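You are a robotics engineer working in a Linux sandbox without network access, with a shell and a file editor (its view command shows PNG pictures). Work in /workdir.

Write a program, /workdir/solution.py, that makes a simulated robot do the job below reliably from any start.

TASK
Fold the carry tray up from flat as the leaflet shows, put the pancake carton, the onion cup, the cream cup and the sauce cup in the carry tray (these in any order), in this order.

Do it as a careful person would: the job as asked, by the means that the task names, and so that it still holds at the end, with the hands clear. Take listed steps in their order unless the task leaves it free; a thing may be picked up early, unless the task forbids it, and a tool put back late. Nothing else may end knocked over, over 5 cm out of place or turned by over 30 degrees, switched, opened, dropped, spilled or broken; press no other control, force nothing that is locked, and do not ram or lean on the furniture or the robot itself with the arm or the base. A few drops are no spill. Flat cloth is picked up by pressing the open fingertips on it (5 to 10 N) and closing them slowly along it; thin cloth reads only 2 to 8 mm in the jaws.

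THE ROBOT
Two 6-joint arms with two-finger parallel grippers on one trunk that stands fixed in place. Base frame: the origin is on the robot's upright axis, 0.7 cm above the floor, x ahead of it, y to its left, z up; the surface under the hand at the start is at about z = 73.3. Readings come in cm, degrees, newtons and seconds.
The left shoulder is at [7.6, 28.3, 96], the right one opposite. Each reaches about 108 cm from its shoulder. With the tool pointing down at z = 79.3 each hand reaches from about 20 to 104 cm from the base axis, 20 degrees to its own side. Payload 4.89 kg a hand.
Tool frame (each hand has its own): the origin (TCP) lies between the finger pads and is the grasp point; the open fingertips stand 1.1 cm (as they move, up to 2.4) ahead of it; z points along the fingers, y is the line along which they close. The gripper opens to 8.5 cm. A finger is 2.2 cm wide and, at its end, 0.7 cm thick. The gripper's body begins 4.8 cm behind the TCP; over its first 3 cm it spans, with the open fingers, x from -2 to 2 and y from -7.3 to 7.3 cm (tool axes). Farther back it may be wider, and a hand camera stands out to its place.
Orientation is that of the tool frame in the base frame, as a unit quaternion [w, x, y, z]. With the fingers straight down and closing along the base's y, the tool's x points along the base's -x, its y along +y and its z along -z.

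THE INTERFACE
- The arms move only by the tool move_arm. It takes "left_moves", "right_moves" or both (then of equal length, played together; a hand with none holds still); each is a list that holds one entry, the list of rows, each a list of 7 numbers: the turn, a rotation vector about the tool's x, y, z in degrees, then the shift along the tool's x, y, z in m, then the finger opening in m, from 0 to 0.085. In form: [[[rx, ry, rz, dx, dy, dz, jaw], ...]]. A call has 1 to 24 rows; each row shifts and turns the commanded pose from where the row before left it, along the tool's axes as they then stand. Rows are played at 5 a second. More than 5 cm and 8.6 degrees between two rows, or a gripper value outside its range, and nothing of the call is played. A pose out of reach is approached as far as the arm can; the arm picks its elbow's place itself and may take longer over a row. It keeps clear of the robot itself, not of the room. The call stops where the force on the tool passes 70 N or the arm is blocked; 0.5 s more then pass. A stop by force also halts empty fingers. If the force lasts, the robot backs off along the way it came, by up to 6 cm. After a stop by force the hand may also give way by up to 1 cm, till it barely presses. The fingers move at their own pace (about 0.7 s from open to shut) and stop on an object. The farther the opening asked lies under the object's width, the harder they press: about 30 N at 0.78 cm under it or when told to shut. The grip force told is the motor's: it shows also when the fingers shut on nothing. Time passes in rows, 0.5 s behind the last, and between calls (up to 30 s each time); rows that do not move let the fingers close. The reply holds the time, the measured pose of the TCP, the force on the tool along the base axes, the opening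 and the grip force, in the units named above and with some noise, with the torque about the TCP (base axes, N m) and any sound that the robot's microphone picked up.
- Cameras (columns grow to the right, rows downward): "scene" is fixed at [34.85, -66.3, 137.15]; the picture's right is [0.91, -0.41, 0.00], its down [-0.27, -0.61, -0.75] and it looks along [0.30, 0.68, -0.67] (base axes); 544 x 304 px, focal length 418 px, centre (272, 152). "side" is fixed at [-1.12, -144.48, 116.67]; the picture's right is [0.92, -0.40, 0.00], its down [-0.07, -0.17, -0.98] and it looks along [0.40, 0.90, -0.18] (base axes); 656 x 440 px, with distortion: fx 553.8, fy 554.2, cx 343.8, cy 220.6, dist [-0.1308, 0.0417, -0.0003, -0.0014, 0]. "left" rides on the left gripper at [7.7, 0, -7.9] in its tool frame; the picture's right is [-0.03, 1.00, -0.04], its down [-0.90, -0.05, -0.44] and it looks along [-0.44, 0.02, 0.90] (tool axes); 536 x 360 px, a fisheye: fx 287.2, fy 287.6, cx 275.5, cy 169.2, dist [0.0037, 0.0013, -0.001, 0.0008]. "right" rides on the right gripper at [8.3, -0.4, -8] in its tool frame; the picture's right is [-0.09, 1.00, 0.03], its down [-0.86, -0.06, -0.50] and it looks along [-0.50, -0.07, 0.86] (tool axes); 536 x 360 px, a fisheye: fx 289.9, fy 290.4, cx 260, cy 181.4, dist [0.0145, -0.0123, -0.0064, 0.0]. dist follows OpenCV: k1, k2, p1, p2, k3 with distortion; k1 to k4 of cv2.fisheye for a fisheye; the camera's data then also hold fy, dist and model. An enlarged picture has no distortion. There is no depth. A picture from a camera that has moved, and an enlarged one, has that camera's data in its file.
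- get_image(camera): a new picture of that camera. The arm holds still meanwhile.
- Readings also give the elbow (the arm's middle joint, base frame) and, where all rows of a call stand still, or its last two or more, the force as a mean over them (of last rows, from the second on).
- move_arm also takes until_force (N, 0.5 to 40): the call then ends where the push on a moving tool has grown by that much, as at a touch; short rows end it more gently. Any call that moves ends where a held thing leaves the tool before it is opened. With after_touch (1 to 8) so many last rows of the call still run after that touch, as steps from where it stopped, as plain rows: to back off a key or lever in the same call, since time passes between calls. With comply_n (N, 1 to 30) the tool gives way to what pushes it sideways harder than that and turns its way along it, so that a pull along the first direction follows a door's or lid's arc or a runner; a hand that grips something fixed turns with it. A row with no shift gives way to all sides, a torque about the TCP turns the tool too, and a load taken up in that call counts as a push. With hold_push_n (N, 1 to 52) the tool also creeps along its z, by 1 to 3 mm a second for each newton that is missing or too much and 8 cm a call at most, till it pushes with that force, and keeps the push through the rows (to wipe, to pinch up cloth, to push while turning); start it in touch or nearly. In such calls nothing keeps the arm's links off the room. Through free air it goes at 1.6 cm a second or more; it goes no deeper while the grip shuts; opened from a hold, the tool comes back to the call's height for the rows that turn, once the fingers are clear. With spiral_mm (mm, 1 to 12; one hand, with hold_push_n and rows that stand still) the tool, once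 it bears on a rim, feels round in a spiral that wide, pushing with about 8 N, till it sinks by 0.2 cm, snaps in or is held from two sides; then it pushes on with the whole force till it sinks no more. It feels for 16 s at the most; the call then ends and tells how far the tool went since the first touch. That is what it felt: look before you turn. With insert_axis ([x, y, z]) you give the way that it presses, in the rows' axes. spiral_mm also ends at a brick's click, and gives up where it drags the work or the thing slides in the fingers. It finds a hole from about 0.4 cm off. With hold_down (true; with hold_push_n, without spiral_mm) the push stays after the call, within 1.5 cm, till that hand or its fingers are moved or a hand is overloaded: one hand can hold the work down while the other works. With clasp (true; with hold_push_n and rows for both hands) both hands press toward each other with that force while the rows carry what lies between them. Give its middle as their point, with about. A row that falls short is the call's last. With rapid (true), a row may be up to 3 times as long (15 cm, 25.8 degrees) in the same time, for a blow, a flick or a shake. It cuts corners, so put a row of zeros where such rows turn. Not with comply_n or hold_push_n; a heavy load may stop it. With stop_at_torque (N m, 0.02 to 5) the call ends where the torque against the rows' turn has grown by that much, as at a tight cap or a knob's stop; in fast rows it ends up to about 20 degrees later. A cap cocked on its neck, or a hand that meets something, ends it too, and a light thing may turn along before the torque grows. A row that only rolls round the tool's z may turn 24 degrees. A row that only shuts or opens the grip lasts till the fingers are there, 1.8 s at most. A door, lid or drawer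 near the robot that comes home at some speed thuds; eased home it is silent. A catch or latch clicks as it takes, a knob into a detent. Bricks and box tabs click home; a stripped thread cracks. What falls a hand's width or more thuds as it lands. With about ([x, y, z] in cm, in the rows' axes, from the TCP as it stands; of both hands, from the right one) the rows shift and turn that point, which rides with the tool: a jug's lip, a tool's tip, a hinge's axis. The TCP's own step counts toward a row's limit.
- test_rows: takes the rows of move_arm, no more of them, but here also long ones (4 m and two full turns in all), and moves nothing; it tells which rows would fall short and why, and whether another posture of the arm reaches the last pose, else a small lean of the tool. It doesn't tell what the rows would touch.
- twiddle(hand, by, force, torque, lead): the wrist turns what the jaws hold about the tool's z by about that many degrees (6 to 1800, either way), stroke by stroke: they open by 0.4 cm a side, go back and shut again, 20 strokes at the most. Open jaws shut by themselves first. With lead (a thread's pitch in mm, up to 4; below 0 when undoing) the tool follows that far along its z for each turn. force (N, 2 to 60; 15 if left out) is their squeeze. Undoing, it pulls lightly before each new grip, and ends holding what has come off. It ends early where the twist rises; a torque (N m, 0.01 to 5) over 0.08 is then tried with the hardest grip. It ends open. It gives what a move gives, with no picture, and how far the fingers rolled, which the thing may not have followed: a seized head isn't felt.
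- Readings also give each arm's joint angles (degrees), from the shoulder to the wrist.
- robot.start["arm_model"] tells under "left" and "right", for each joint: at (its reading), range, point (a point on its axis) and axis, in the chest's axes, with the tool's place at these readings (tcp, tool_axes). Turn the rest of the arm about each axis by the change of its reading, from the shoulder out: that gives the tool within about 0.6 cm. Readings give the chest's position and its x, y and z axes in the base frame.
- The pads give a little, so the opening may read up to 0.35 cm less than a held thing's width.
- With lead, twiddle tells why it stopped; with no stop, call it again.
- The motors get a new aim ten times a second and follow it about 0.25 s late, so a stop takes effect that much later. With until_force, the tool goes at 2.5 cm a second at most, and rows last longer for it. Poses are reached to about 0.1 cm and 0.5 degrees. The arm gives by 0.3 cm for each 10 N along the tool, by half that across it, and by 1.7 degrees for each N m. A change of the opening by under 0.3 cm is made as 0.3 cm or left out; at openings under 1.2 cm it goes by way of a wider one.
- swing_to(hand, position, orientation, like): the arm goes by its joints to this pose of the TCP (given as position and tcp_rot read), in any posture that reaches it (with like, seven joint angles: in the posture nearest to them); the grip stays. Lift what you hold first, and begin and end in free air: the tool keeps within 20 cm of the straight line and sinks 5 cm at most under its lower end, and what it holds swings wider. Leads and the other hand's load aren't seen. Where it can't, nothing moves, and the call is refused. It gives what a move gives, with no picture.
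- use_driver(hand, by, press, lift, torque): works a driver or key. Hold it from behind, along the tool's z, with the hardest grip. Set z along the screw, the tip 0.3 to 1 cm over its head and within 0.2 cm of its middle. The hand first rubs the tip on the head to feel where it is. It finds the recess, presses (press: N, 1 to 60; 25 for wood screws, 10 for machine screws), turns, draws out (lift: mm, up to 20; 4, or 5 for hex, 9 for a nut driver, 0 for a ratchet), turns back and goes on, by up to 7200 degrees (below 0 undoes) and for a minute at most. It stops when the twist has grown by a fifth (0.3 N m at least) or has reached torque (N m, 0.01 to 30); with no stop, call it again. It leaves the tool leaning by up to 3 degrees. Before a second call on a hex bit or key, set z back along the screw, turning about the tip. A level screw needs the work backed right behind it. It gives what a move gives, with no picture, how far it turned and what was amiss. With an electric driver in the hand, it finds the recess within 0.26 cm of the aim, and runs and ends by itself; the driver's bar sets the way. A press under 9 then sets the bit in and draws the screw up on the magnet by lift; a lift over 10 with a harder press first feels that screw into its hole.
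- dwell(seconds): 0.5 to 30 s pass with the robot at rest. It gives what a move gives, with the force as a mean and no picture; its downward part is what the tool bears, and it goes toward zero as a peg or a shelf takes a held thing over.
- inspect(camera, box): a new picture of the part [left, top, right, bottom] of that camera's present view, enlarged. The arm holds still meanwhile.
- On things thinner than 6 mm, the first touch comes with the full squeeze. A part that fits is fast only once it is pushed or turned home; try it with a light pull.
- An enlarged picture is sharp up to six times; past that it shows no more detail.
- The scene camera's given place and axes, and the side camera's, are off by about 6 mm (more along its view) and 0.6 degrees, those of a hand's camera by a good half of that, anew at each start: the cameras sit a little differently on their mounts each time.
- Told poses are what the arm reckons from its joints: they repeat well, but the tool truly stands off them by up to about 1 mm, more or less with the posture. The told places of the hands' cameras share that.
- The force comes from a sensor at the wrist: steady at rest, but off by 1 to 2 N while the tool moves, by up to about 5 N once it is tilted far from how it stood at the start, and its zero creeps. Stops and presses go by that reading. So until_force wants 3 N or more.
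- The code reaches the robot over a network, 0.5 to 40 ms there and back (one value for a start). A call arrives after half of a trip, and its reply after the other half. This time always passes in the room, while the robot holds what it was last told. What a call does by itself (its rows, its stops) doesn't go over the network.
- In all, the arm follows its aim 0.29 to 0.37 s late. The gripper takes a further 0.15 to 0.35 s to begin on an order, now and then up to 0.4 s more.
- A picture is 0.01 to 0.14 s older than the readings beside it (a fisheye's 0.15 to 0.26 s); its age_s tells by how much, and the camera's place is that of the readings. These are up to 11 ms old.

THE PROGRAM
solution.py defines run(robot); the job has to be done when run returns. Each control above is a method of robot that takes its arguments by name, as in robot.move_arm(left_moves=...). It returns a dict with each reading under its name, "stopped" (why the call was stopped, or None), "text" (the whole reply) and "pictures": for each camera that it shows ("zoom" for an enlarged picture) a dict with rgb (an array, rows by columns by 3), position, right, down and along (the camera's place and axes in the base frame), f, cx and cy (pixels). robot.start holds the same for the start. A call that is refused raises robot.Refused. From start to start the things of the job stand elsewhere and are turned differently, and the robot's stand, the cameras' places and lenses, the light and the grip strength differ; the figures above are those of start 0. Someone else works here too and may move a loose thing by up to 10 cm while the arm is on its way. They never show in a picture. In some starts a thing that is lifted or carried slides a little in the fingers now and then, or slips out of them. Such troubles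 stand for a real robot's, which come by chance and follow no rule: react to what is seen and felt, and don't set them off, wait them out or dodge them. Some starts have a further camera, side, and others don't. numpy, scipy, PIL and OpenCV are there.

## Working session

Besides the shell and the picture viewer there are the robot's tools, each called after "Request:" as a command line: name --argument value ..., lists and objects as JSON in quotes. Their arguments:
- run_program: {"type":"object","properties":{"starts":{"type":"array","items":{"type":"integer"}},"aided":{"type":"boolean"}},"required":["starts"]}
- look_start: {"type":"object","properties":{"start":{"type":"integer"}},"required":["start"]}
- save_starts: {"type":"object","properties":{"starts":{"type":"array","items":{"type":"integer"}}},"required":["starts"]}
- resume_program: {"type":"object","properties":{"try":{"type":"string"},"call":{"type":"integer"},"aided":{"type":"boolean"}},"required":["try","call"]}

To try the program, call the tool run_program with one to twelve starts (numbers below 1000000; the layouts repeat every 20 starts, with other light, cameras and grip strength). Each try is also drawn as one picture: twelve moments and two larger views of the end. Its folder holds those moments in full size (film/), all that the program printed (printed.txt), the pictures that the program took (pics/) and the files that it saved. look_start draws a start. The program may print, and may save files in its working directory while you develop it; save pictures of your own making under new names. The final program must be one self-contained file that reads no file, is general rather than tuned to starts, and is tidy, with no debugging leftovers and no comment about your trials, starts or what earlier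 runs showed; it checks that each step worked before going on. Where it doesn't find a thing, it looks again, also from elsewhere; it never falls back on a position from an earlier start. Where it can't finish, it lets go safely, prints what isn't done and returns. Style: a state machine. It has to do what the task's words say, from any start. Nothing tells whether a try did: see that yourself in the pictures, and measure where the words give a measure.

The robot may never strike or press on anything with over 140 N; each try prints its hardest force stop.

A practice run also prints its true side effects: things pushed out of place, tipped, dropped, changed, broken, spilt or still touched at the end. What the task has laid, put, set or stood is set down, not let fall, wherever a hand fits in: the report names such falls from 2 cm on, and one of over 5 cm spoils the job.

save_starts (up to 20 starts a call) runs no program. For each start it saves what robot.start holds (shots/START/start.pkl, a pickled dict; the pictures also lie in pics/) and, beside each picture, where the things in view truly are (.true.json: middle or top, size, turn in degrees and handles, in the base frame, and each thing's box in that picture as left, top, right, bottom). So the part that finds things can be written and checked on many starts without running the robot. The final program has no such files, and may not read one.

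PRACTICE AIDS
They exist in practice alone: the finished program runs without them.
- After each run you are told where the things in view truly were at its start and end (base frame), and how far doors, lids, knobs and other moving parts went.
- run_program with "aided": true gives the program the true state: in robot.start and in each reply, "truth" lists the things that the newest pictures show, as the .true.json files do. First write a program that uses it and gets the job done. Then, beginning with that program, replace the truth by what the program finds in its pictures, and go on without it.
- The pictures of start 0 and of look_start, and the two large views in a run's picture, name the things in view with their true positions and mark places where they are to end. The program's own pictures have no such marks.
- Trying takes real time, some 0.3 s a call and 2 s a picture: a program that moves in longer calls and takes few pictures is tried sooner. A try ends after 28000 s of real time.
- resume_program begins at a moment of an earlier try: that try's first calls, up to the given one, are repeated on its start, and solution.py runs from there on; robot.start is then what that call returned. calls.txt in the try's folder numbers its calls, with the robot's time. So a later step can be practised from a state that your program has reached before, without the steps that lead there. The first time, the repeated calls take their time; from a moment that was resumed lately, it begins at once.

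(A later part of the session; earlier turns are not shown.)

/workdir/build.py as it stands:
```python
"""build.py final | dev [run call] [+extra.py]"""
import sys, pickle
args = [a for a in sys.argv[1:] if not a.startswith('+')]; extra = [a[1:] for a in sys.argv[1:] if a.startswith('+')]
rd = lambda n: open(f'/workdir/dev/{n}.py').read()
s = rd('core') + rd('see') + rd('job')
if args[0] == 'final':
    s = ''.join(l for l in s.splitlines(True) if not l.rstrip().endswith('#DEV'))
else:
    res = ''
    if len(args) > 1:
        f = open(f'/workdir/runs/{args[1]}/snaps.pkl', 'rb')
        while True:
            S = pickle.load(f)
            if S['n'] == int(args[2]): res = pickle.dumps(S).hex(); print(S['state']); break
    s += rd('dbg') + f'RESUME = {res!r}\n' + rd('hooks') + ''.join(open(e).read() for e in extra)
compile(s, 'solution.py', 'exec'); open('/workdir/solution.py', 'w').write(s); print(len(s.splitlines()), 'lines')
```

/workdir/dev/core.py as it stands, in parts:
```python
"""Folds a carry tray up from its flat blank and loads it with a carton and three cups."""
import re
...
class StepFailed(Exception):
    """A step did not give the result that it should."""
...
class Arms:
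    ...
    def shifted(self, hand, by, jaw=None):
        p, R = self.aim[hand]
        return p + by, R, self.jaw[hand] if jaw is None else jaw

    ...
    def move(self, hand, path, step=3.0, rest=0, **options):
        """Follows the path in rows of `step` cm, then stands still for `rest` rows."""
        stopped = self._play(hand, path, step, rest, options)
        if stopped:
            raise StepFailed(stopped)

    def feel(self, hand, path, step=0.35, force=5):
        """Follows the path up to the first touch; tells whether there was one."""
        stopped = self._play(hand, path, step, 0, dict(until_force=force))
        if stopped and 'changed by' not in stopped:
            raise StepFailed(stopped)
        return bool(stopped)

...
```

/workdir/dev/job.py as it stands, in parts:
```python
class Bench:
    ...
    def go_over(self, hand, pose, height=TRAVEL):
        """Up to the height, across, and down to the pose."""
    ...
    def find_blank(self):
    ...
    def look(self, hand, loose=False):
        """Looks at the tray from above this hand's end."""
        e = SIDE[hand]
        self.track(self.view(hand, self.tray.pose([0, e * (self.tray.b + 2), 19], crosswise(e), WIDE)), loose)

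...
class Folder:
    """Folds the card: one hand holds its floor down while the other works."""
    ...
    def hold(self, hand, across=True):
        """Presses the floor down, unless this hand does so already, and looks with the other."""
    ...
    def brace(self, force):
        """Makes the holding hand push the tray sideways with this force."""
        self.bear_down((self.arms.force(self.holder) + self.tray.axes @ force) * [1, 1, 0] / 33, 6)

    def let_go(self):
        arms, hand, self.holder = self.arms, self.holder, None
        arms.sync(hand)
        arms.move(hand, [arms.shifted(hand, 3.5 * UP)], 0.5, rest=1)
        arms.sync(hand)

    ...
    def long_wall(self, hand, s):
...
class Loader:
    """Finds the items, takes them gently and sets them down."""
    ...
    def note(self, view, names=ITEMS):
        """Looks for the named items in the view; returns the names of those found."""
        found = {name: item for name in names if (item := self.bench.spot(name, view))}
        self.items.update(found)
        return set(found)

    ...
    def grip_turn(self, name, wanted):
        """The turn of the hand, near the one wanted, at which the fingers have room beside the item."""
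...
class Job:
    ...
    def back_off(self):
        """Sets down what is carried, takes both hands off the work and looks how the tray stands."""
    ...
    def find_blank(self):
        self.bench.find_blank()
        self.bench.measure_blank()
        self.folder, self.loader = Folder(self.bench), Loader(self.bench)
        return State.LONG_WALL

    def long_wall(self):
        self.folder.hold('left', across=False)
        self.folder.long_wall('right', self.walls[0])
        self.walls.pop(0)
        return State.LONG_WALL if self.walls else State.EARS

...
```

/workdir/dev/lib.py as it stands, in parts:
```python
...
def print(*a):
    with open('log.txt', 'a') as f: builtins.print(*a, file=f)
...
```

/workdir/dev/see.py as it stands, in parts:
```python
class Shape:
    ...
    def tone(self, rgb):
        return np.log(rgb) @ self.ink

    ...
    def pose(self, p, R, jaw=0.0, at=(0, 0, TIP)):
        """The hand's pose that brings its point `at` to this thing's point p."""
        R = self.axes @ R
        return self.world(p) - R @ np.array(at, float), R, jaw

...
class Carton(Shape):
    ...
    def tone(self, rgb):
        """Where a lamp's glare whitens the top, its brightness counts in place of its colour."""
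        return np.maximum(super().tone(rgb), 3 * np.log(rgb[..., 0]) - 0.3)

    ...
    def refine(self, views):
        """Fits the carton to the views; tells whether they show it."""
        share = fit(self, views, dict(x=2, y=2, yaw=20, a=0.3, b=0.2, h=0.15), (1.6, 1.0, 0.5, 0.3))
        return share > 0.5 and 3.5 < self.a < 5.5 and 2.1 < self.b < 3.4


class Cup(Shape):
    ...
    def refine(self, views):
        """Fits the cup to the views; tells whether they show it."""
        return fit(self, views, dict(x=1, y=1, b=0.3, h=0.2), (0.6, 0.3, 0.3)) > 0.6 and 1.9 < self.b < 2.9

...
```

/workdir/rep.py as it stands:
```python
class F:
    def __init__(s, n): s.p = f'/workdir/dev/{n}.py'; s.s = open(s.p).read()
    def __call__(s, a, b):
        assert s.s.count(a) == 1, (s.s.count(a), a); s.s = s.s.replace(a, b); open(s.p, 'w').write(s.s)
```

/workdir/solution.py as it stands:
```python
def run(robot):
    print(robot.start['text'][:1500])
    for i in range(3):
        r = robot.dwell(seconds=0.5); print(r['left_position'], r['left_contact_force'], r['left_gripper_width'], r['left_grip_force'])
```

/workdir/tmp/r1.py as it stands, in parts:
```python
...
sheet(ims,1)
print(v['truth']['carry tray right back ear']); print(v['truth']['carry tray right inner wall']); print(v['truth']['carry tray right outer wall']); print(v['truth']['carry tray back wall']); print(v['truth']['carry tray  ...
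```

View /workdir/tmp/a.png

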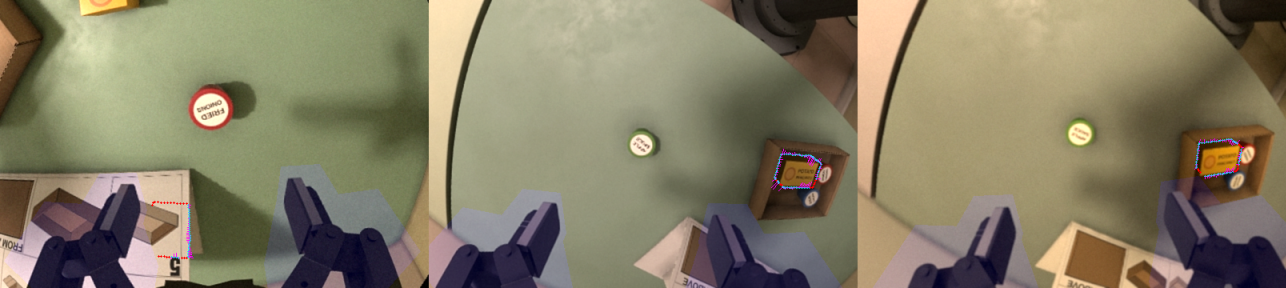

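```bash
cd /workdir && python3 - <<'E'
from rep import F
r=F('see')
r('''        mask = glossy | (np.log(rgb) @ ink > 0.55) & (rgb[..., 0] > 0.6)
''','''        tone = np.nan_to_num(np.log(rgb) @ ink)
        mask = glossy | (tone > 0.55) & (rgb[..., 0] > 0.6)
''')
r('''        blob = max(blobs, key=lambda each: np.nanmean(np.log(rgb[each]) @ ink), default=None)
        if blob is None:
''','''        blob = max(blobs, key=lambda each: tone[each].mean(), default=None)
        if blob is None or np.percentile(tone[blob], 93) < 0.7:
''')
r=F('job')
r('''        self.walls, self.ear_ends, self.ends = [1, -1], ['right', 'left'], ['left', 'right']
''','''        self.walls, self.ear_ends, self.ends = [1, -1], list(SIDE), list(SIDE)
''')
r('''        self.folder, self.loader = Folder(self.bench), Loader(self.bench)
''','''        self.folder, self.loader = Folder(self.bench), Loader(self.bench)
        # The hand nearest to the back wall begins; from there on the hands swap roles as seldom as they can.
        self.ends.sort(key=lambda hand: -SIDE[hand] * self.bench.tray.yaw)
        self.ear_ends = self.ends[::-1]
''')
r('''        self.folder.hold('left', across=False)
        self.folder.long_wall('right', self.walls[0])
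''','''        hand = self.ends[self.walls[0] < 0]
        self.folder.hold(OTHER[hand], across=False)
        self.folder.long_wall(hand, self.walls[0])
''')
r('''        for _ in range(6):
            item = self.items[name]
            item.yaw = self.grip_turn(name, wanted)
            height = item.h + 1 if views else TRAVEL + 2
            bench.go_over(hand, item.pose([0, 0, height], DOWN, WIDE), min(height, TRAVEL))
            view = bench.view(hand)
            if not self.note(view, [name]):
                raise StepFailed(f'the {name} is no longer where it was')
            views = views + [view] if np.linalg.norm(self.items[name].centre - item.centre) < 0.7 else []
            if len(views) == 2:
                break
        item = self.items[name]
        if len(views) < 2 or not item.refine(views):
            raise StepFailed(f'the {name} does not keep its place')
''','''        for aside in (0, 0, 0, 3, -4, -2, 5, 0):
            item = self.items[name]
            item.yaw = self.grip_turn(name, wanted)
            height = item.h + 1 if views else TRAVEL + 2
            bench.go_over(hand, item.pose([aside, 0, height], DOWN, WIDE), min(height, TRAVEL))
            view = bench.view(hand)
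            in_place = self.note(view, [name]) and np.linalg.norm(self.items[name].centre - item.centre) < 0.7
            views = views + [view] if in_place else []
            if len(views) == 2:
                break
        item = self.items[name]
        if len(views) < 2 or not item.refine(views):
            raise StepFailed(f'the {name} is no longer where it was')
''')
E
python3 tmp/t9.py | grep -v MISS; python3 tmp/t7.py | cut -c1-150
```

```text
BAD 029_start11 46 seek 1.27 0.84 False
BAD 030_start3 46 seek 1.58 0.81 False
survey 10 [0.17 0.96 0.07] [ 0.05  0.85 -0.19] [0.26 1.   0.22]
seek 29 [ 0.15  0.93 -0.07] [ 0.02  0.68 -0.27] [1.58 0.99 0.34]
take 37 [ 0.11  0.97 -0.05] [ 0.04  0.85 -0.22] [0.26 1.   0.18]
check>overview 21 [ 0.21  0.83 -0.09] [ 0.09  0.68 -0.45] [0.4  0.99 0.58]
0 q0.91 [0.1 0.2 0.4] -0.0 4s | o 0.2/0.99 p 0.1/1.05 s 0.4/1.01
1 q0.88 [-0.2 -0.2 0.7] -0.1 4s | o 0.5/1.00 p 0.3/1.04 c 0.2/1.01
2 q0.98 [0.1 0.1 0.4] 0.1 4s | p 0.3/1.03 c 0.5/1.00 s 0.5/1.02
3 q0.87 [ 0.2 -0.2 -0.3] -0.0 4s | o 0.5/0.97 p 0.3/1.02 c 0.3/0.98 s 0.2/0.99
4 q0.85 [-0.1 0. 0.1] -0.2 4s | o 0.4/1.00 p 0.2/0.97 c 0.1/1.00 s 0.1/1.02
5 q0.95 [ 0. -0.2 0.2] -0.0 4s | o 0.5/0.99 p 0.3/1.02 s 0.1/1.02
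6 q0.96 [ 0.4 -0.2 -0.3] -0.0 4s | o 0.3/0.98 p 0.4/1.05 c 0.5/0.96 s 0.1/0.99
7 q0.90 [-0.1 0. -0.2] -0.0 4s | o 0.2/0.99 p 0.3/0.95 c 0.3/0.99 s 0.2/1.01
8 q0.91 [ 0.1 -0.2 0. ] -0.1 5s | o 0.4/1.01 p 0.3/1.02 c 0.2/0.99 s 0.2/1.01
9 q0.89 [ 0.4 0. -0.5] -0.2 5s | o 0.4/0.98 p 0.5/0.99 s 0.3/0.99
10 q0.96 [-0.1 -0. 0.1] 0.2 4s | o 0.2/1.00 p 0.3/1.00 c 0.1/1.00 s 0.1/1.01
11 q0.88 [-0.5 0.1 0.4] -0.1 4s | o 0.6/1.01 p 0.3/1.02 c 0.3/1.01 s 0.4/1.02
12 q0.89 [ 0.2 -0.1 0.1] -0.2 4s | o 0.7/1.03 p 0.4/1.06 c 0.4/1.01 s 0.5/1.03
13 q0.91 [ 0.3 -0.6 -0.2] -0.0 4s | o 0.5/1.00 p 0.6/0.99 c 0.4/1.00 s 0.5/1.04
14 q0.95 [-0.2 0. -0. ] 0.2 4s | o 0.3/1.00 p 0.4/0.93 c 0.1/0.99 s 0.0/1.01
15 q0.88 [-0. -0. 0.2] 0.2 4s | o 0.1/0.99 p 0.2/1.05 c 0.0/0.99 s 0.0/1.00
16 q0.94 [-0. 0. 0.6] 0.3 4s | o 0.3/1.00 p 0.2/1.06 s 0.4/1.01
17 q0.86 [ 0.2 -0.2 -0.7] -0.0 4s | o 0.1/1.00 p 0.3/1.02 c 0.4/1.00
18 q0.95 [-0.1 -0.1 0.9] -0.0 5s | o 0.4/1.02 p 0.1/1.02 c 0.1/1.02 s 0.2/1.02
19 q0.85 [-0.1 0.2 -0. ] 0.0 5s | o 0.2/0.99 p 0.1/0.96 s 0.3/1.00
{('fisheye', 4)}
```

```bash
cd /workdir && cat > dev/e_hold.py <<'E'
def experiment(J):
    J.find_blank(); b, F, A, T = J.bench, J.folder, J.bench.arms, J.bench.tray
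    def out(*a):
        with open('res.txt', 'a') as f: builtins.print(*a, file=f)
    VARS = [('base', 48, 0, 0, 22), ('yaw', 48, 14, 0, 22), ('pitch', 48, 0, 5, 22), ('f40', 40, 0, 0, 22), ('tilt', 48, 0, 0, 14)]
    for trial in range(30):
        name, push, yaw, pitch, tilt = VARS[trial % 5]
        hand, holder, s = 'right', 'left', 1; e = SIDE[holder]
        def bear_down(shift, rest):
            axis = [float(v) for v in -UP @ A.aim[holder][1]]
            A.move(holder, [A.shifted(holder, shift)], 0.25, rest, hold_push_n=push, hold_down=True, insert_axis=axis)
        F.bear_down = bear_down
        def at(u, z): return T.pose([s * (T.a + u), -0.5 * e, z], DOWN, 0, (s * HALF_FINGER, 0, TIP))
        res = []
        try:
            R, pt, y = rot('z', yaw) @ rot('y', pitch) @ rot('x', -tilt * e) @ DOWN, (0, 0.7 * e, TIP), e * 4.5
            b.go_over(holder, T.pose([0, y, 1.5], R, 0, pt), 3 if trial else TRAVEL)
            A.feel(holder, [T.pose([0, y, -1], R, 0, pt)]); F.holder = holder
            F.bear_down(0, 10); F.brace([11 * s, 0, 0])
            b.look(hand)
            edge = T.h; radius, z = edge - 0.35, -0.15
            b.go_over(hand, at(edge + 0.9, 0.6))
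            A.move(hand, [at(edge + 0.9, z), at(radius, z)], 0.25, rest=3)
            p = b.push(hand); z += np.clip((p[2] - 4) / 25, -0.15, 0.1); res.append(round(p[0], 1))
            missing = min(20 - p[0], 16); radius -= missing / 20; z -= 0.01 * missing
            t0 = TH['carry tray']
            A.move(hand, [at(radius, z)] * 2 + [at(radius * cs(t), radius * sn(t)) for t in (8, 14)], rest=1)
            res += [b.push(hand), b.push(holder), TH['carry tray back wall']['now'], TH['carry tray front wall']['now']]
            A.move(hand, [at(edge + 0.9, 1.5), at(edge + 0.9, 4)], 1)
            F.let_go()
        except StepFailed as p:
            res.append('STOP ' + re.sub('the force on the tool passed its limit|\(the readings.*', '', str(p)))
            J.back_off()
        out(trial, name, *res)
E
python3 build.py dev +dev/e_hold.py
```

```text
1306 lines
solution.py:1304: SyntaxWarning: invalid escape sequence '\('
```

Request:
run_program --starts '[3,10,6,14]' --aided true

```text
start 3: the program ran to its end; ended at 892 s after 364 calls; force stops 3, the hardest at 70 N; side effects: none; picture: runs/032_start3/film.png
truly, at the start (base frame, cm): carry tray middle [59.8, -17.8, 73.8], turned 103.0 degrees; pancake carton middle [65.2, 5.3, 75.8], turned 155.0 degrees; carry tray inside top [59.4, -17.8, 74.0], turned 103.0 degrees; onion cup middle [78.7, 10.9, 75.5], turned -92.0 degrees; cream cup middle [49.0, -46.0, 75.5], turned -109.0 degrees; sauce cup middle [60.4, -51.6, 75.5], turned -115.0 degrees; carry tray left inner wall middle [63.8, -35.2, 73.8], turned to 0.0 degrees (shut 90.0, open 0.0); carry tray left back ear middle [53.0, -32.3, 73.8], turned to 0.0 degrees (shut 90.0, open 0.0); carry tray right inner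 wall middle [55.9, -0.3, 73.8], turned to 0.0 degrees (shut 90.0, open 0.0); carry tray left wall top middle [63.2, -32.4, 73.8], turned to 0.0 degrees (shut 90.0, open 0.0); carry tray right wall top middle [56.5, -3.1, 73.8], turned to 0.0 degrees (shut 90.0, open 0.0); carry tray left outer wall middle [62.5, -29.7, 73.8], turned to 0.0 degrees (shut 90.0, open 0.0); carry tray right outer wall middle [57.2, -5.8, 73.8], turned to 0.0 degrees (shut 90.0, open 0.0); carry tray right front ear middle [66.7, -3.2, 73.8], turned to 0.0 degrees (shut 90.0, open 0.0); carry tray right back ear middle [47.4, -7.5, 73.8], turned to 0.0 degrees (shut 90.0, open 0.0); carry tray left front ear middle [72.3, -28.0, 73.8], turned to 0.0 degrees (shut 90.0, open 0.0)
truly, at the end (base frame, cm): carry tray middle [60.0, -17.3, 73.8], turned 92.0 degrees; pancake carton middle [65.6, 6.2, 75.8], turned 156.0 degrees; carry tray inside top [59.6, -17.4, 74.0], turned 92.0 degrees; onion cup middle [78.7, 10.9, 75.5], turned -92.0 degrees; cream cup middle [49.0, -46.0, 75.5], turned -109.0 degrees; sauce cup middle [60.4, -51.6, 75.5], turned -115.0 degrees; carry tray back wall middle [50.0, -17.7, 73.9], turned to 0.0 degrees (shut 90.0, open 0.0); carry tray front wall middle [70.0, -17.0, 73.9], turned to 1.0 degrees (shut 90.0, open 0.0); carry tray right outer wall middle [59.6, -5.1, 73.9], turned to 0.2 degrees (shut 90.0, open 0.0); carry tray left outer wall middle [60.4, -29.6, 73.9], turned to 0.1 degrees (shut 90.0, open 0.0); carry tray right wall top middle [59.5, -2.3, 73.9], turned to 0.0 degrees (shut 90.0, open 0.0); carry tray left wall top middle [60.5, -32.4, 73.9], turned to -0.0 degrees (shut 90.0, open 0.0); carry tray right back ear middle [49.7, -5.0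, 73.9], turned to 0.0 degrees (shut 90.0, open 0.0); carry tray left back ear middle [50.6, -30.4, 73.9], turned to 0.0 degrees (shut 90.0, open 0.0); carry tray right inner wall middle [59.4, 0.5, 73.9], turned to 0.0 degrees (shut 90.0, open 0.0); carry tray right front ear middle [69.4, -4.3, 73.9], turned to 0.1 degrees (shut 90.0, open 0.0)
truly, parts that move: carry tray left inner wall turns from 90 (shut) to 0 (open) degrees: 0 at the start, 0 to 0 on the way, -0 at the end; carry tray left back ear turns from 90 (shut) to 0 (open) degrees: 0 at the start, 0 to 0 on the way, 0 at the end; carry tray right inner wall turns from 90 (shut) to 0 (open) degrees: 0 at the start, 0 to 0 on the way, 0 at the end; carry tray left wall top turns from 90 (shut) to 0 (open) degrees: 0 at the start, 0 to 0 on the way, -0 at the end; carry tray right wall top turns from 90 (shut) to 0 (open) degrees: 0 at the start, 0 to 0 on the way, 0 at the end; carry tray left outer wall turns from 90 (shut) to 0 (open) degrees: 0 at the start, 0 to 0.1 on the way, 0.1 at the end; carry tray right outer wall turns from 90 (shut) to 0 (open) degrees: 0 at the start, 0 to 0.2 on the way, 0.2 at the end; carry tray right front ear turns from 90 (shut) to 0 (open) degrees: 0 at the start, 0 to 0.1 on the way, 0.1 at the end
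solution.py:1304: SyntaxWarning: invalid escape sequence '\('
  res.append('STOP ' + re.sub('the force on the tool passed its limit|\(the readings.*', '', str(p)))

start 10: the program ran to its end; ended at 893 s after 368 calls; force stops 4, the hardest at 70 N; side effects: the hand isn't clear of carry; picture: runs/032_start10/film.png
truly, at the start (base frame, cm): carry tray middle [56.5, 5.5, 73.9], turned -92.0 degrees; pancake carton middle [48.3, 36.7, 75.7], turned -96.0 degrees; carry tray inside top [56.9, 5.4, 74.1], turned -92.0 degrees; onion cup middle [60.6, 41.0, 75.5], turned -68.0 degrees; cream cup middle [51.0, -17.3, 75.5], turned -49.0 degrees; sauce cup middle [72.0, -15.9, 75.5], turned -72.0 degrees; carry tray right wall top middle [55.9, -9.7, 73.9], turned to 0.0 degrees (shut 90.0, open 0.0); carry tray left inner wall middle [57.2, 23.3, 73.9], turned to 0.0 degrees (shut 90.0, open 0.0); carry tray right outer wall middle [56.0, -7.0, 73.9], turned to 0.0 degrees (shut 90.0, open 0.0); carry tray right inner wall middle [55.8, -12.4, 73.9], turned to 0.0 degrees (shut 90.0, open 0.0); carry tray left wall top middle [57.1, 20.7, 73.9], turned to 0.0 degrees (shut 90.0, open 0.0); carry tray right front ear middle [45.8, -7.3, 73.9], turned to 0.0 degrees (shut 90.0, open 0.0); carry tray right back ear middle [66.1, -8.1, 73.9], turned to 0.0 degrees (shut 90.0, open 0.0); carry tray left outer wall middle [57.0, 17.9, 73.9], turned to 0.0 degrees (shut 90.0, open 0.0); carry tray left back ear middle [67.2, 18.2, 73.9], turned to 0.0 degrees (shut 90.0, open 0.0); carry tray left front ear middle [46.9, 19.1, 73.9], turned to 0.0 degrees (shut 90.0, open 0.0)
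truly, at the end (base frame, cm): carry tray middle [55.5, 6.3, 73.9], turned -105.0 degrees; pancake carton middle [48.3, 36.7, 75.7], turned -96.0 degrees; carry tray inside top [55.9, 6.2, 74.1], turned -105.0 degrees; onion cup middle [60.6, 41.0, 75.5], turned -68.0 degrees; cream cup middle [51.0, -17.3, 75.5], turned -49.0 degrees; sauce cup middle [72.0, -15.9, 75.5], turned -72.0 degrees; carry tray back wall middle [65.4, 3.6, 73.9], turned to -0.0 degrees (shut 90.0, open 0.0); carry tray left outer wall middle [58.8, 18.4, 73.9], turned to 0.2 degrees (shut 90.0, open 0.0); carry tray left wall top middle [59.5, 21.0, 74.0], turned to -0.0 degrees (shut 90.0, open 0.0); carry tray front wall middle [45.6, 9.1, 73.9], turned to 0.0 degrees (shut 90.0, open 0.0); carry tray left back ear middle [68.8, 16.4, 73.9], turned to 0.0 degrees (shut 90.0, open 0.0); carry tray left front ear middle [49.2, 21.8, 73.9], turned to 0.0 degrees (shut 90.0, open 0.0); carry tray left inner wall middle [60.2, 23.6, 74.0], turned to -0.0 degrees (shut 90.0, open 0.0); carry tray right back ear middle [61.7, -9.1, 73.9], turned to 0.0 degrees (shut 90.0, open 0.0); carry tray right outer wall middle [52.2, -5.7, 73.9], turned to 0.1 degrees (shut 90.0, open 0.0); carry tray right wall top middle [51.5, -8.3, 73.9], turned to -0.0 degrees (shut 90.0, open 0.0)
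truly, parts that move: carry tray right wall top turns from 90 (shut) to 0 (open) degrees: 0 at the start, 0 to 0 on the way, -0 at the end; carry tray left inner wall turns from 90 (shut) to 0 (open) degrees: 0 at the start, 0 to 0 on the way, -0 at the end; carry tray right outer wall turns from 90 (shut) to 0 (open) degrees: 0 at the start, 0 to 0.1 on the way, 0.1 at the end; carry tray right inner wall turns from 90 (shut) to 0 (open) degrees: 0 at the start, 0 to 0 on the way, -0 at the end; carry tray left wall top turns from 90 (shut) to 0 (open) degrees: 0 at the start, 0 to 0 on the way, -0 at the end; carry tray right front ear turns from 90 (shut) to 0 (open) degrees: 0 at the start, 0 to 0 on the way, 0 at the end; carry tray right back ear turns from 90 (shut) to 0 (open) degrees: 0 at the start, 0 to 0 on the way, 0 at the end; carry tray left outer wall turns from 90 (shut) to 0 (open) degrees: 0 at the start, 0 to 0.2 on the way, 0.2 at the end
solution.py:1304: SyntaxWarning: invalid escape sequence '\('
  res.append('STOP ' + re.sub('the force on the tool passed its limit|\(the readings.*', '', str(p)))

start 6: the program ran to its end; ended at 879 s after 367 calls; force stops 4, the hardest at 70 N; side effects: the hand isn't clear of carry; picture: runs/032_start6/film.png
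truly, at the start (base frame, cm): carry tray middle [52.5, 0.0, 74.4], turned -91.0 degrees; pancake carton middle [45.8, 33.5, 76.3], turned 147.0 degrees; carry tray inside top [52.9, 0.0, 74.6], turned -91.0 degrees; onion cup middle [57.8, 34.6, 75.9], turned -116.0 degrees; cream cup middle [45.4, -27.5, 75.9], turned -41.0 degrees; sauce cup middle [64.7, -25.7, 75.9], turned -94.0 degrees; carry tray right inner wall middle [52.2, -17.4, 74.4], turned to 0.0 degrees (shut 90.0, open 0.0); carry tray right wall top middle [52.2, -14.6, 74.4], turned to 0.0 degrees (shut 90.0, open 0.0); carry tray right back ear middle [62.4, -12.6, 74.4], turned to 0.0 degrees (shut 90.0, open 0.0); carry tray right outer wall middle [52.3, -11.8, 74.4], turned to 0.0 degrees (shut 90.0, open 0.0); carry tray right front ear middle [42.1, -12.2, 74.4], turned to 0.0 degrees (shut 90.0, open 0.0); carry tray back wall middle [62.8, -0.1, 74.4], turned to 0.0 degrees (shut 90.0, open 0.0); carry tray left inner wall middle [52.8, 17.4, 74.4], turned to 0.0 degrees (shut 90.0, open 0.0); carry tray left wall top middle [52.7, 14.7, 74.4], turned to 0.0 degrees (shut 90.0, open 0.0); carry tray front wall middle [42.2, 0.2, 74.4], turned to 0.0 degrees (shut 90.0, open 0.0); carry tray left back ear middle [62.9, 12.3, 74.4], turned to 0.0 degrees (shut 90.0, open 0.0)
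truly, at the end (base frame, cm): carry tray middle [52.1, 1.0, 74.4], turned -103.0 degrees; pancake carton middle [45.8, 33.5, 76.3], turned 147.0 degrees; carry tray inside top [52.5, 0.9, 74.6], turned -103.0 degrees; onion cup middle [57.8, 34.6, 75.9], turned -116.0 degrees; cream cup middle [45.4, -27.5, 75.9], turned -41.0 degrees; sauce cup middle [64.7, -25.7, 75.9], turned -94.0 degrees; carry tray back wall middle [62.1, -1.4, 74.4], turned to 0.0 degrees (shut 90.0, open 0.0); carry tray left outer wall middle [54.8, 12.5, 74.4], turned to 0.1 degrees (shut 90.0, open 0.0); carry tray left wall top middle [55.4, 15.2, 74.5], turned to -0.0 degrees (shut 90.0, open 0.0); carry tray front wall middle [42.1, 3.3, 74.4], turned to 0.0 degrees (shut 90.0, open 0.0); carry tray left front ear middle [45.1, 15.4, 74.4], turned to 0.1 degrees (shut 90.0, open 0.0); carry tray left inner wall middle [56.1, 17.9, 74.5], turned to -0.0 degrees (shut 90.0, open 0.0); carry tray left back ear middle [64.8, 10.8, 74.4], turned to 0.0 degrees (shut 90.0, open 0.0); carry tray right back ear middle [59.1, -13.5, 74.4], turned to 0.0 degrees (shut 90.0, open 0.0); carry tray right outer wall middle [49.4, -10.5, 74.4], turned to 0.1 degrees (shut 90.0, open 0.0); carry tray right wall top middle [48.8, -13.3, 74.4], turned to -0.0 degrees (shut 90.0, open 0.0)
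truly, parts that move: carry tray right inner wall turns from 90 (shut) to 0 (open) degrees: 0 at the start, 0 to 0 on the way, -0 at the end; carry tray right wall top turns from 90 (shut) to 0 (open) degrees: 0 at the start, 0 to 0 on the way, -0 at the end; carry tray right back ear turns from 90 (shut) to 0 (open) degrees: 0 at the start, 0 to 0 on the way, 0 at the end; carry tray right outer wall turns from 90 (shut) to 0 (open) degrees: 0 at the start, 0 to 0.1 on the way, 0.1 at the end; carry tray right front ear turns from 90 (shut) to 0 (open) degrees: 0 at the start, 0 to 0 on the way, 0 at the end; carry tray back wall turns from 90 (shut) to 0 (open) degrees: 0 at the start, 0 to 14.2 on the way, 0 at the end; carry tray left inner wall turns from 90 (shut) to 0 (open) degrees: 0 at the start, 0 to 0 on the way, -0 at the end; carry tray left wall top turns from 90 (shut) to 0 (open) degrees: 0 at the start, 0 to 0 on the way, -0 at the end
solution.py:1304: SyntaxWarning: invalid escape sequence '\('
  res.append('STOP ' + re.sub('the force on the tool passed its limit|\(the readings.*', '', str(p)))

start 14: the program ran to its end; ended at 853 s after 360 calls; force stops 2, the hardest at 70 N; side effects: none; picture: runs/032_start14/film.png
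truly, at the start (base frame, cm): carry tray middle [65.6, 3.4, 74.3], turned -84.0 degrees; pancake carton middle [49.9, 36.2, 76.0], turned -79.0 degrees; carry tray inside top [65.9, 3.4, 74.4], turned -84.0 degrees; onion cup middle [66.9, 37.4, 75.9], turned -71.0 degrees; cream cup middle [64.6, -25.7, 75.9], turned -60.0 degrees; sauce cup middle [73.1, -27.7, 75.9], turned -96.0 degrees; carry tray right front ear middle [57.6, -10.2, 74.3], turned to 0.0 degrees (shut 90.0, open 0.0); carry tray left inner wall middle [63.6, 21.6, 74.3], turned to 0.0 degrees (shut 90.0, open 0.0); carry tray right inner wall middle [67.5, -14.9, 74.3], turned to 0.0 degrees (shut 90.0, open 0.0); carry tray right wall top middle [67.2, -12.0, 74.3], turned to 0.0 degrees (shut 90.0, open 0.0); carry tray right outer wall middle [66.9, -9.1, 74.3], turned to 0.0 degrees (shut 90.0, open 0.0); carry tray left wall top middle [63.9, 18.8, 74.3], turned to 0.0 degrees (shut 90.0, open 0.0); carry tray left outer wall middle [64.2, 15.8, 74.3], turned to 0.0 degrees (shut 90.0, open 0.0); carry tray front wall middle [56.1, 2.3, 74.3], turned to 0.0 degrees (shut 90.0, open 0.0); carry tray right back ear middle [76.3, -8.2, 74.3], turned to 0.0 degrees (shut 90.0, open 0.0); carry tray left front ear middle [54.9, 14.9, 74.3], turned to 0.0 degrees (shut 90.0, open 0.0)
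truly, at the end (base frame, cm): carry tray middle [64.2, 5.2, 74.3], turned -97.0 degrees; pancake carton middle [49.9, 36.2, 76.0], turned -79.0 degrees; carry tray inside top [64.6, 5.2, 74.4], turned -97.0 degrees; onion cup middle [66.9, 37.4, 75.9], turned -71.0 degrees; cream cup middle [64.6, -25.7, 75.9], turned -60.0 degrees; sauce cup middle [73.1, -27.7, 75.9], turned -96.0 degrees; carry tray front wall middle [54.7, 6.4, 74.3], turned to 0.0 degrees (shut 90.0, open 0.0); carry tray back wall middle [73.6, 4.0, 74.3], turned to 0.1 degrees (shut 90.0, open 0.0); carry tray right outer wall middle [62.6, -7.2, 74.3], turned to 0.1 degrees (shut 90.0, open 0.0); carry tray left outer wall middle [65.8, 17.7, 74.3], turned to 0.1 degrees (shut 90.0, open 0.0); carry tray right front ear middle [53.3, -6.1, 74.3], turned to 0.0 degrees (shut 90.0, open 0.0); carry tray left front ear middle [56.5, 18.9, 74.3], turned to 0.1 degrees (shut 90.0, open 0.0); carry tray right wall top middle [62.3, -10.1, 74.3], turned to -0.0 degrees (shut 90.0, open 0.0); carry tray left inner wall middle [66.5, 23.5, 74.3], turned to -0.0 degrees (shut 90.0, open 0.0); carry tray left wall top middle [66.1, 20.6, 74.3], turned to -0.0 degrees (shut 90.0, open 0.0); carry tray right back ear middle [71.9, -8.5, 74.3], turned to 0.0 degrees (shut 90.0, open 0.0)
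truly, parts that move: carry tray right front ear turns from 90 (shut) to 0 (open) degrees: 0 at the start, 0 to 0 on the way, 0 at the end; carry tray left inner wall turns from 90 (shut) to 0 (open) degrees: 0 at the start, 0 to 0 on the way, -0 at the end; carry tray right inner wall turns from 90 (shut) to 0 (open) degrees: 0 at the start, 0 to 0 on the way, -0 at the end; carry tray right wall top turns from 90 (shut) to 0 (open) degrees: 0 at the start, 0 to 0 on the way, -0 at the end; carry tray right outer wall turns from 90 (shut) to 0 (open) degrees: 0 at the start, 0 to 0.1 on the way, 0.1 at the end; carry tray left wall top turns from 90 (shut) to 0 (open) degrees: 0 at the start, 0 to 0 on the way, -0 at the end; carry tray left outer wall turns from 90 (shut) to 0 (open) degrees: 0 at the start, 0 to 0.1 on the way, 0.1 at the end; carry tray front wall turns from 90 (shut) to 0 (open) degrees: 0 at the start, 0 to 0 on the way, 0 at the end
solution.py:1304: SyntaxWarning: invalid escape sequence '\('
  res.append('STOP ' + re.sub('the force on the tool passed its limit|\(the readings.*', '', str(p)))
```

```bash
cd /workdir && grep STOP runs/032*/res.txt | sed 's/runs.032_//; s/res.txt//'; sed -E 's/ +/ /g' runs/032_start10/res.txt | head -n 20; grep -h "^[0-9]* f40" runs/032*/res.txt | sed -E 's/ +/ /g' | head -n 12
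```

```text
start10/:0 base 7.0 STOP stopped in row 4 (left hand):  at 70 N 
start10/:6 yaw 7.3 STOP stopped in row 4 (left hand):  at 70 N 
start10/:7 pitch 4.0 STOP stopped in row 4 (left hand):  at 70 N 
start10/:14 tilt 8.8 STOP stopped in row 4 (left hand):  at 70 N 
start14/:5 base 12.1 STOP stopped in row 3 (left hand):  at 70 N 
start14/:29 tilt 7.9 STOP stopped in row 4 (left hand):  at 70 N 
start3/:2 pitch 7.5 STOP stopped in row 4 (left hand):  at 70 N 
start3/:5 base 7.8 STOP stopped in row 4 (left hand):  at 70 N 
start3/:29 tilt 9.8 STOP stopped in row 5 (left hand):  at 70 N 
start6/:1 yaw 9.9 STOP stopped in row 4 (left hand):  at 70 N 
start6/:2 pitch 6.4 STOP stopped in row 4 (left hand):  at 70 N 
start6/:13 f40 9.0 STOP stopped in row 4 (left hand):  at 70 N 
start6/:14 tilt STOP the left hand does not reach its place
start6/:24 tilt 7.3 STOP stopped in row 5 (left hand):  at 70 N 
0 base 7.0 STOP stopped in row 4 (left hand): at 70 N 
1 yaw 6.2 [21.33 1.99 -0.3 ] [-11.52 2.11 50.5 ] 12.7 0.0
2 pitch 10.0 [21.09 4.07 -0.6 ] [-13.61 1.39 50.2 ] 12.9 0.0
3 f40 8.8 [19.56 -0.38 -1.1 ] [-14.18 2.42 40.3 ] 12.2 0.0
4 tilt 9.4 [21.18 2.49 -0.7 ] [-12.33 2.84 49.9 ] 13.0 0.0
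5 base 8.3 [20.37 1.22 -0.6 ] [-12.31 0.98 49.4 ] 12.8 0.0
6 yaw 7.3 STOP stopped in row 4 (left hand): at 70 N 
7 pitch 4.0 STOP stopped in row 4 (left hand): at 70 N 
8 f40 5.4 [19.77 1.44 -1.1 ] [-13.23 2.86 42.6 ] 11.2 0.0
9 tilt 7.0 [21.42 2.79 -1.1 ] [-13.13 3.07 48.5 ] 13.1 0.0
10 base 6.8 [21.72 2.14 0.1 ] [-13.21 1.22 49. ] 13.3 0.0
11 yaw 9.7 [19.74 0.56 -1.5 ] [-12.37 2.17 48.1 ] 13.3 0.0
12 pitch 7.8 [21.68 1.85 -0.4 ] [-13.7 1.46 49.8 ] 13.2 0.0
13 f40 9.2 [16.4 -0.58 -1.3 ] [-13.16 1.82 39.4 ] 11.7 0.0
14 tilt 8.8 STOP stopped in row 4 (left hand): at 70 N 
15 base 7.5 [21.3 1.95 -1. ] [-14.07 1.23 47.8 ] 12.6 0.0
16 yaw 9.0 [19.32 2.26 -1.5 ] [-13.35 1.12 50.3 ] 13.2 0.0
17 pitch 9.7 [21.88 3.29 -1. ] [-14.67 -1.06 50.3 ] 13.8 0.0
18 f40 9.0 [19.55 0.12 -1. ] [-14.24 1.85 40. ] 11.7 0.0
19 tilt 10.0 [21.46 2.9 -0.5 ] [-14.19 -1.05 48.9 ] 13.3 0.0
3 f40 8.8 [19.56 -0.38 -1.1 ] [-14.18 2.42 40.3 ] 12.2 0.0
8 f40 5.4 [19.77 1.44 -1.1 ] [-13.23 2.86 42.6 ] 11.2 0.0
13 f40 9.2 [16.4 -0.58 -1.3 ] [-13.16 1.82 39.4 ] 11.7 0.0
18 f40 9.0 [19.55 0.12 -1. ] [-14.24 1.85 40. ] 11.7 0.0
23 f40 9.6 [18. 0.22 -1.8 ] [-12.46 0.64 39.4 ] 12.5 0.0
28 f40 7.6 [19.52 0.42 -1.3 ] [-12.06 0.69 39.7 ] 13.1 0.0
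3 f40 10.7 [18.36 0.03 -1.4 ] [-12.42 1.5 38.9 ] 13.2 0.0
8 f40 10.2 [18.73 0.37 -0.6 ] [-12.49 2.86 40.7 ] 13.7 0.0
13 f40 11.0 [18.1 1.11 -0.5 ] [-11.9 3.29 40. ] 13.5 0.0
18 f40 14.0 [18.97 1.49 -0.8 ] [-13.55 1.65 40.8 ] 13.6 0.0
23 f40 10.8 [18.57 1.08 -0.2 ] [-12.88 1.05 41.1 ] 13.5 0.0
28 f40 10.5 [17.93 0.58 -1.4 ] [-15.64 1.66 41.6 ] 13.9 0.0
```

```bash
cd /workdir && cat > dev/e_hold.py <<'E'
def experiment(J):
    J.find_blank(); b, F, A, T = J.bench, J.folder, J.bench.arms, J.bench.tray
    def out(*a):
        with open('res.txt', 'a') as f: builtins.print(*a, file=f)
    VARS = ['slow', 'plain', 'nolift']
    for trial in range(42):
        name = VARS[trial % 3]; push = 48
        hand, holder, s = 'right', 'left', 1; e = SIDE[holder]
        def bear_down(shift, rest):
            axis = [float(v) for v in -UP @ A.aim[holder][1]]
            if name == 'plain':
                A.move(holder, [A.shifted(holder, shift - UP * (push - b.push(holder)[2]) / 42)], 0.2, 4)
            else:
                A.move(holder, [A.shifted(holder, shift)], 0.25, rest, hold_push_n=push, hold_down=True, insert_axis=axis)
        F.bear_down = bear_down
        def at(u, z): return T.pose([s * (T.a + u), 2.0 * e, z], DOWN, 0, (s * HALF_FINGER, 0, TIP))
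        res = []
        try:
            R, pt, y = rot('x', -22 * e) @ DOWN, (0, 0.7 * e, TIP), e * 4.5
            b.go_over(holder, T.pose([0, y, 1.5], R, 0, pt), 3 if trial else TRAVEL)
            A.feel(holder, [T.pose([0, y, -1], R, 0, pt)]); F.holder = holder
            F.bear_down(0, 10); F.brace([11 * s, 0, 0])
            if name == 'plain': F.brace([11 * s, 0, 0])
            b.look(hand)
            edge = T.h; radius, z = edge - 0.35, -0.15
            b.go_over(hand, at(edge + 0.9, 0.6))
            A.move(hand, [at(edge + 0.9, z), at(radius, z)], 0.25, rest=3)
            p = b.push(hand); z += np.clip((p[2] - 4) / 25, -0.15, 0.1); res += [round(p[0], 1), b.push(holder)]
            missing = min(20 - p[0], 16); r0, z0 = radius, z; radius -= missing / 20; z -= 0.01 * missing
            if name == 'slow':
                path = [at(r, zz) for r, zz in np.linspace((r0, z0), (radius, z), 7)[1:]] + [at(radius, z)] + [at(radius * cs(t), radius * sn(t)) for t in range(0, 15, 2)]
            elif name == 'nolift': path = [at(radius, z)] * 4
            else: path = [at(radius, z)] * 2 + [at(radius * cs(t), radius * sn(t)) for t in (8, 14)]
            A.move(hand, path, rest=1)
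            res += [b.push(hand), b.push(holder), TH['carry tray back wall']['now']]
            A.move(hand, [at(edge + 0.9, 1.5 * (name != 'nolift')), at(edge + 0.9, 4)], 1)
            F.let_go()
        except StepFailed as p:
            res.append('STOP ' + re.sub(r'the force on the tool passed its limit|\(the readings.*', '', str(p)))
            J.back_off()
        out(trial, name, *res)
E
python3 build.py dev +dev/e_hold.py
```

```text
1313 lines
```

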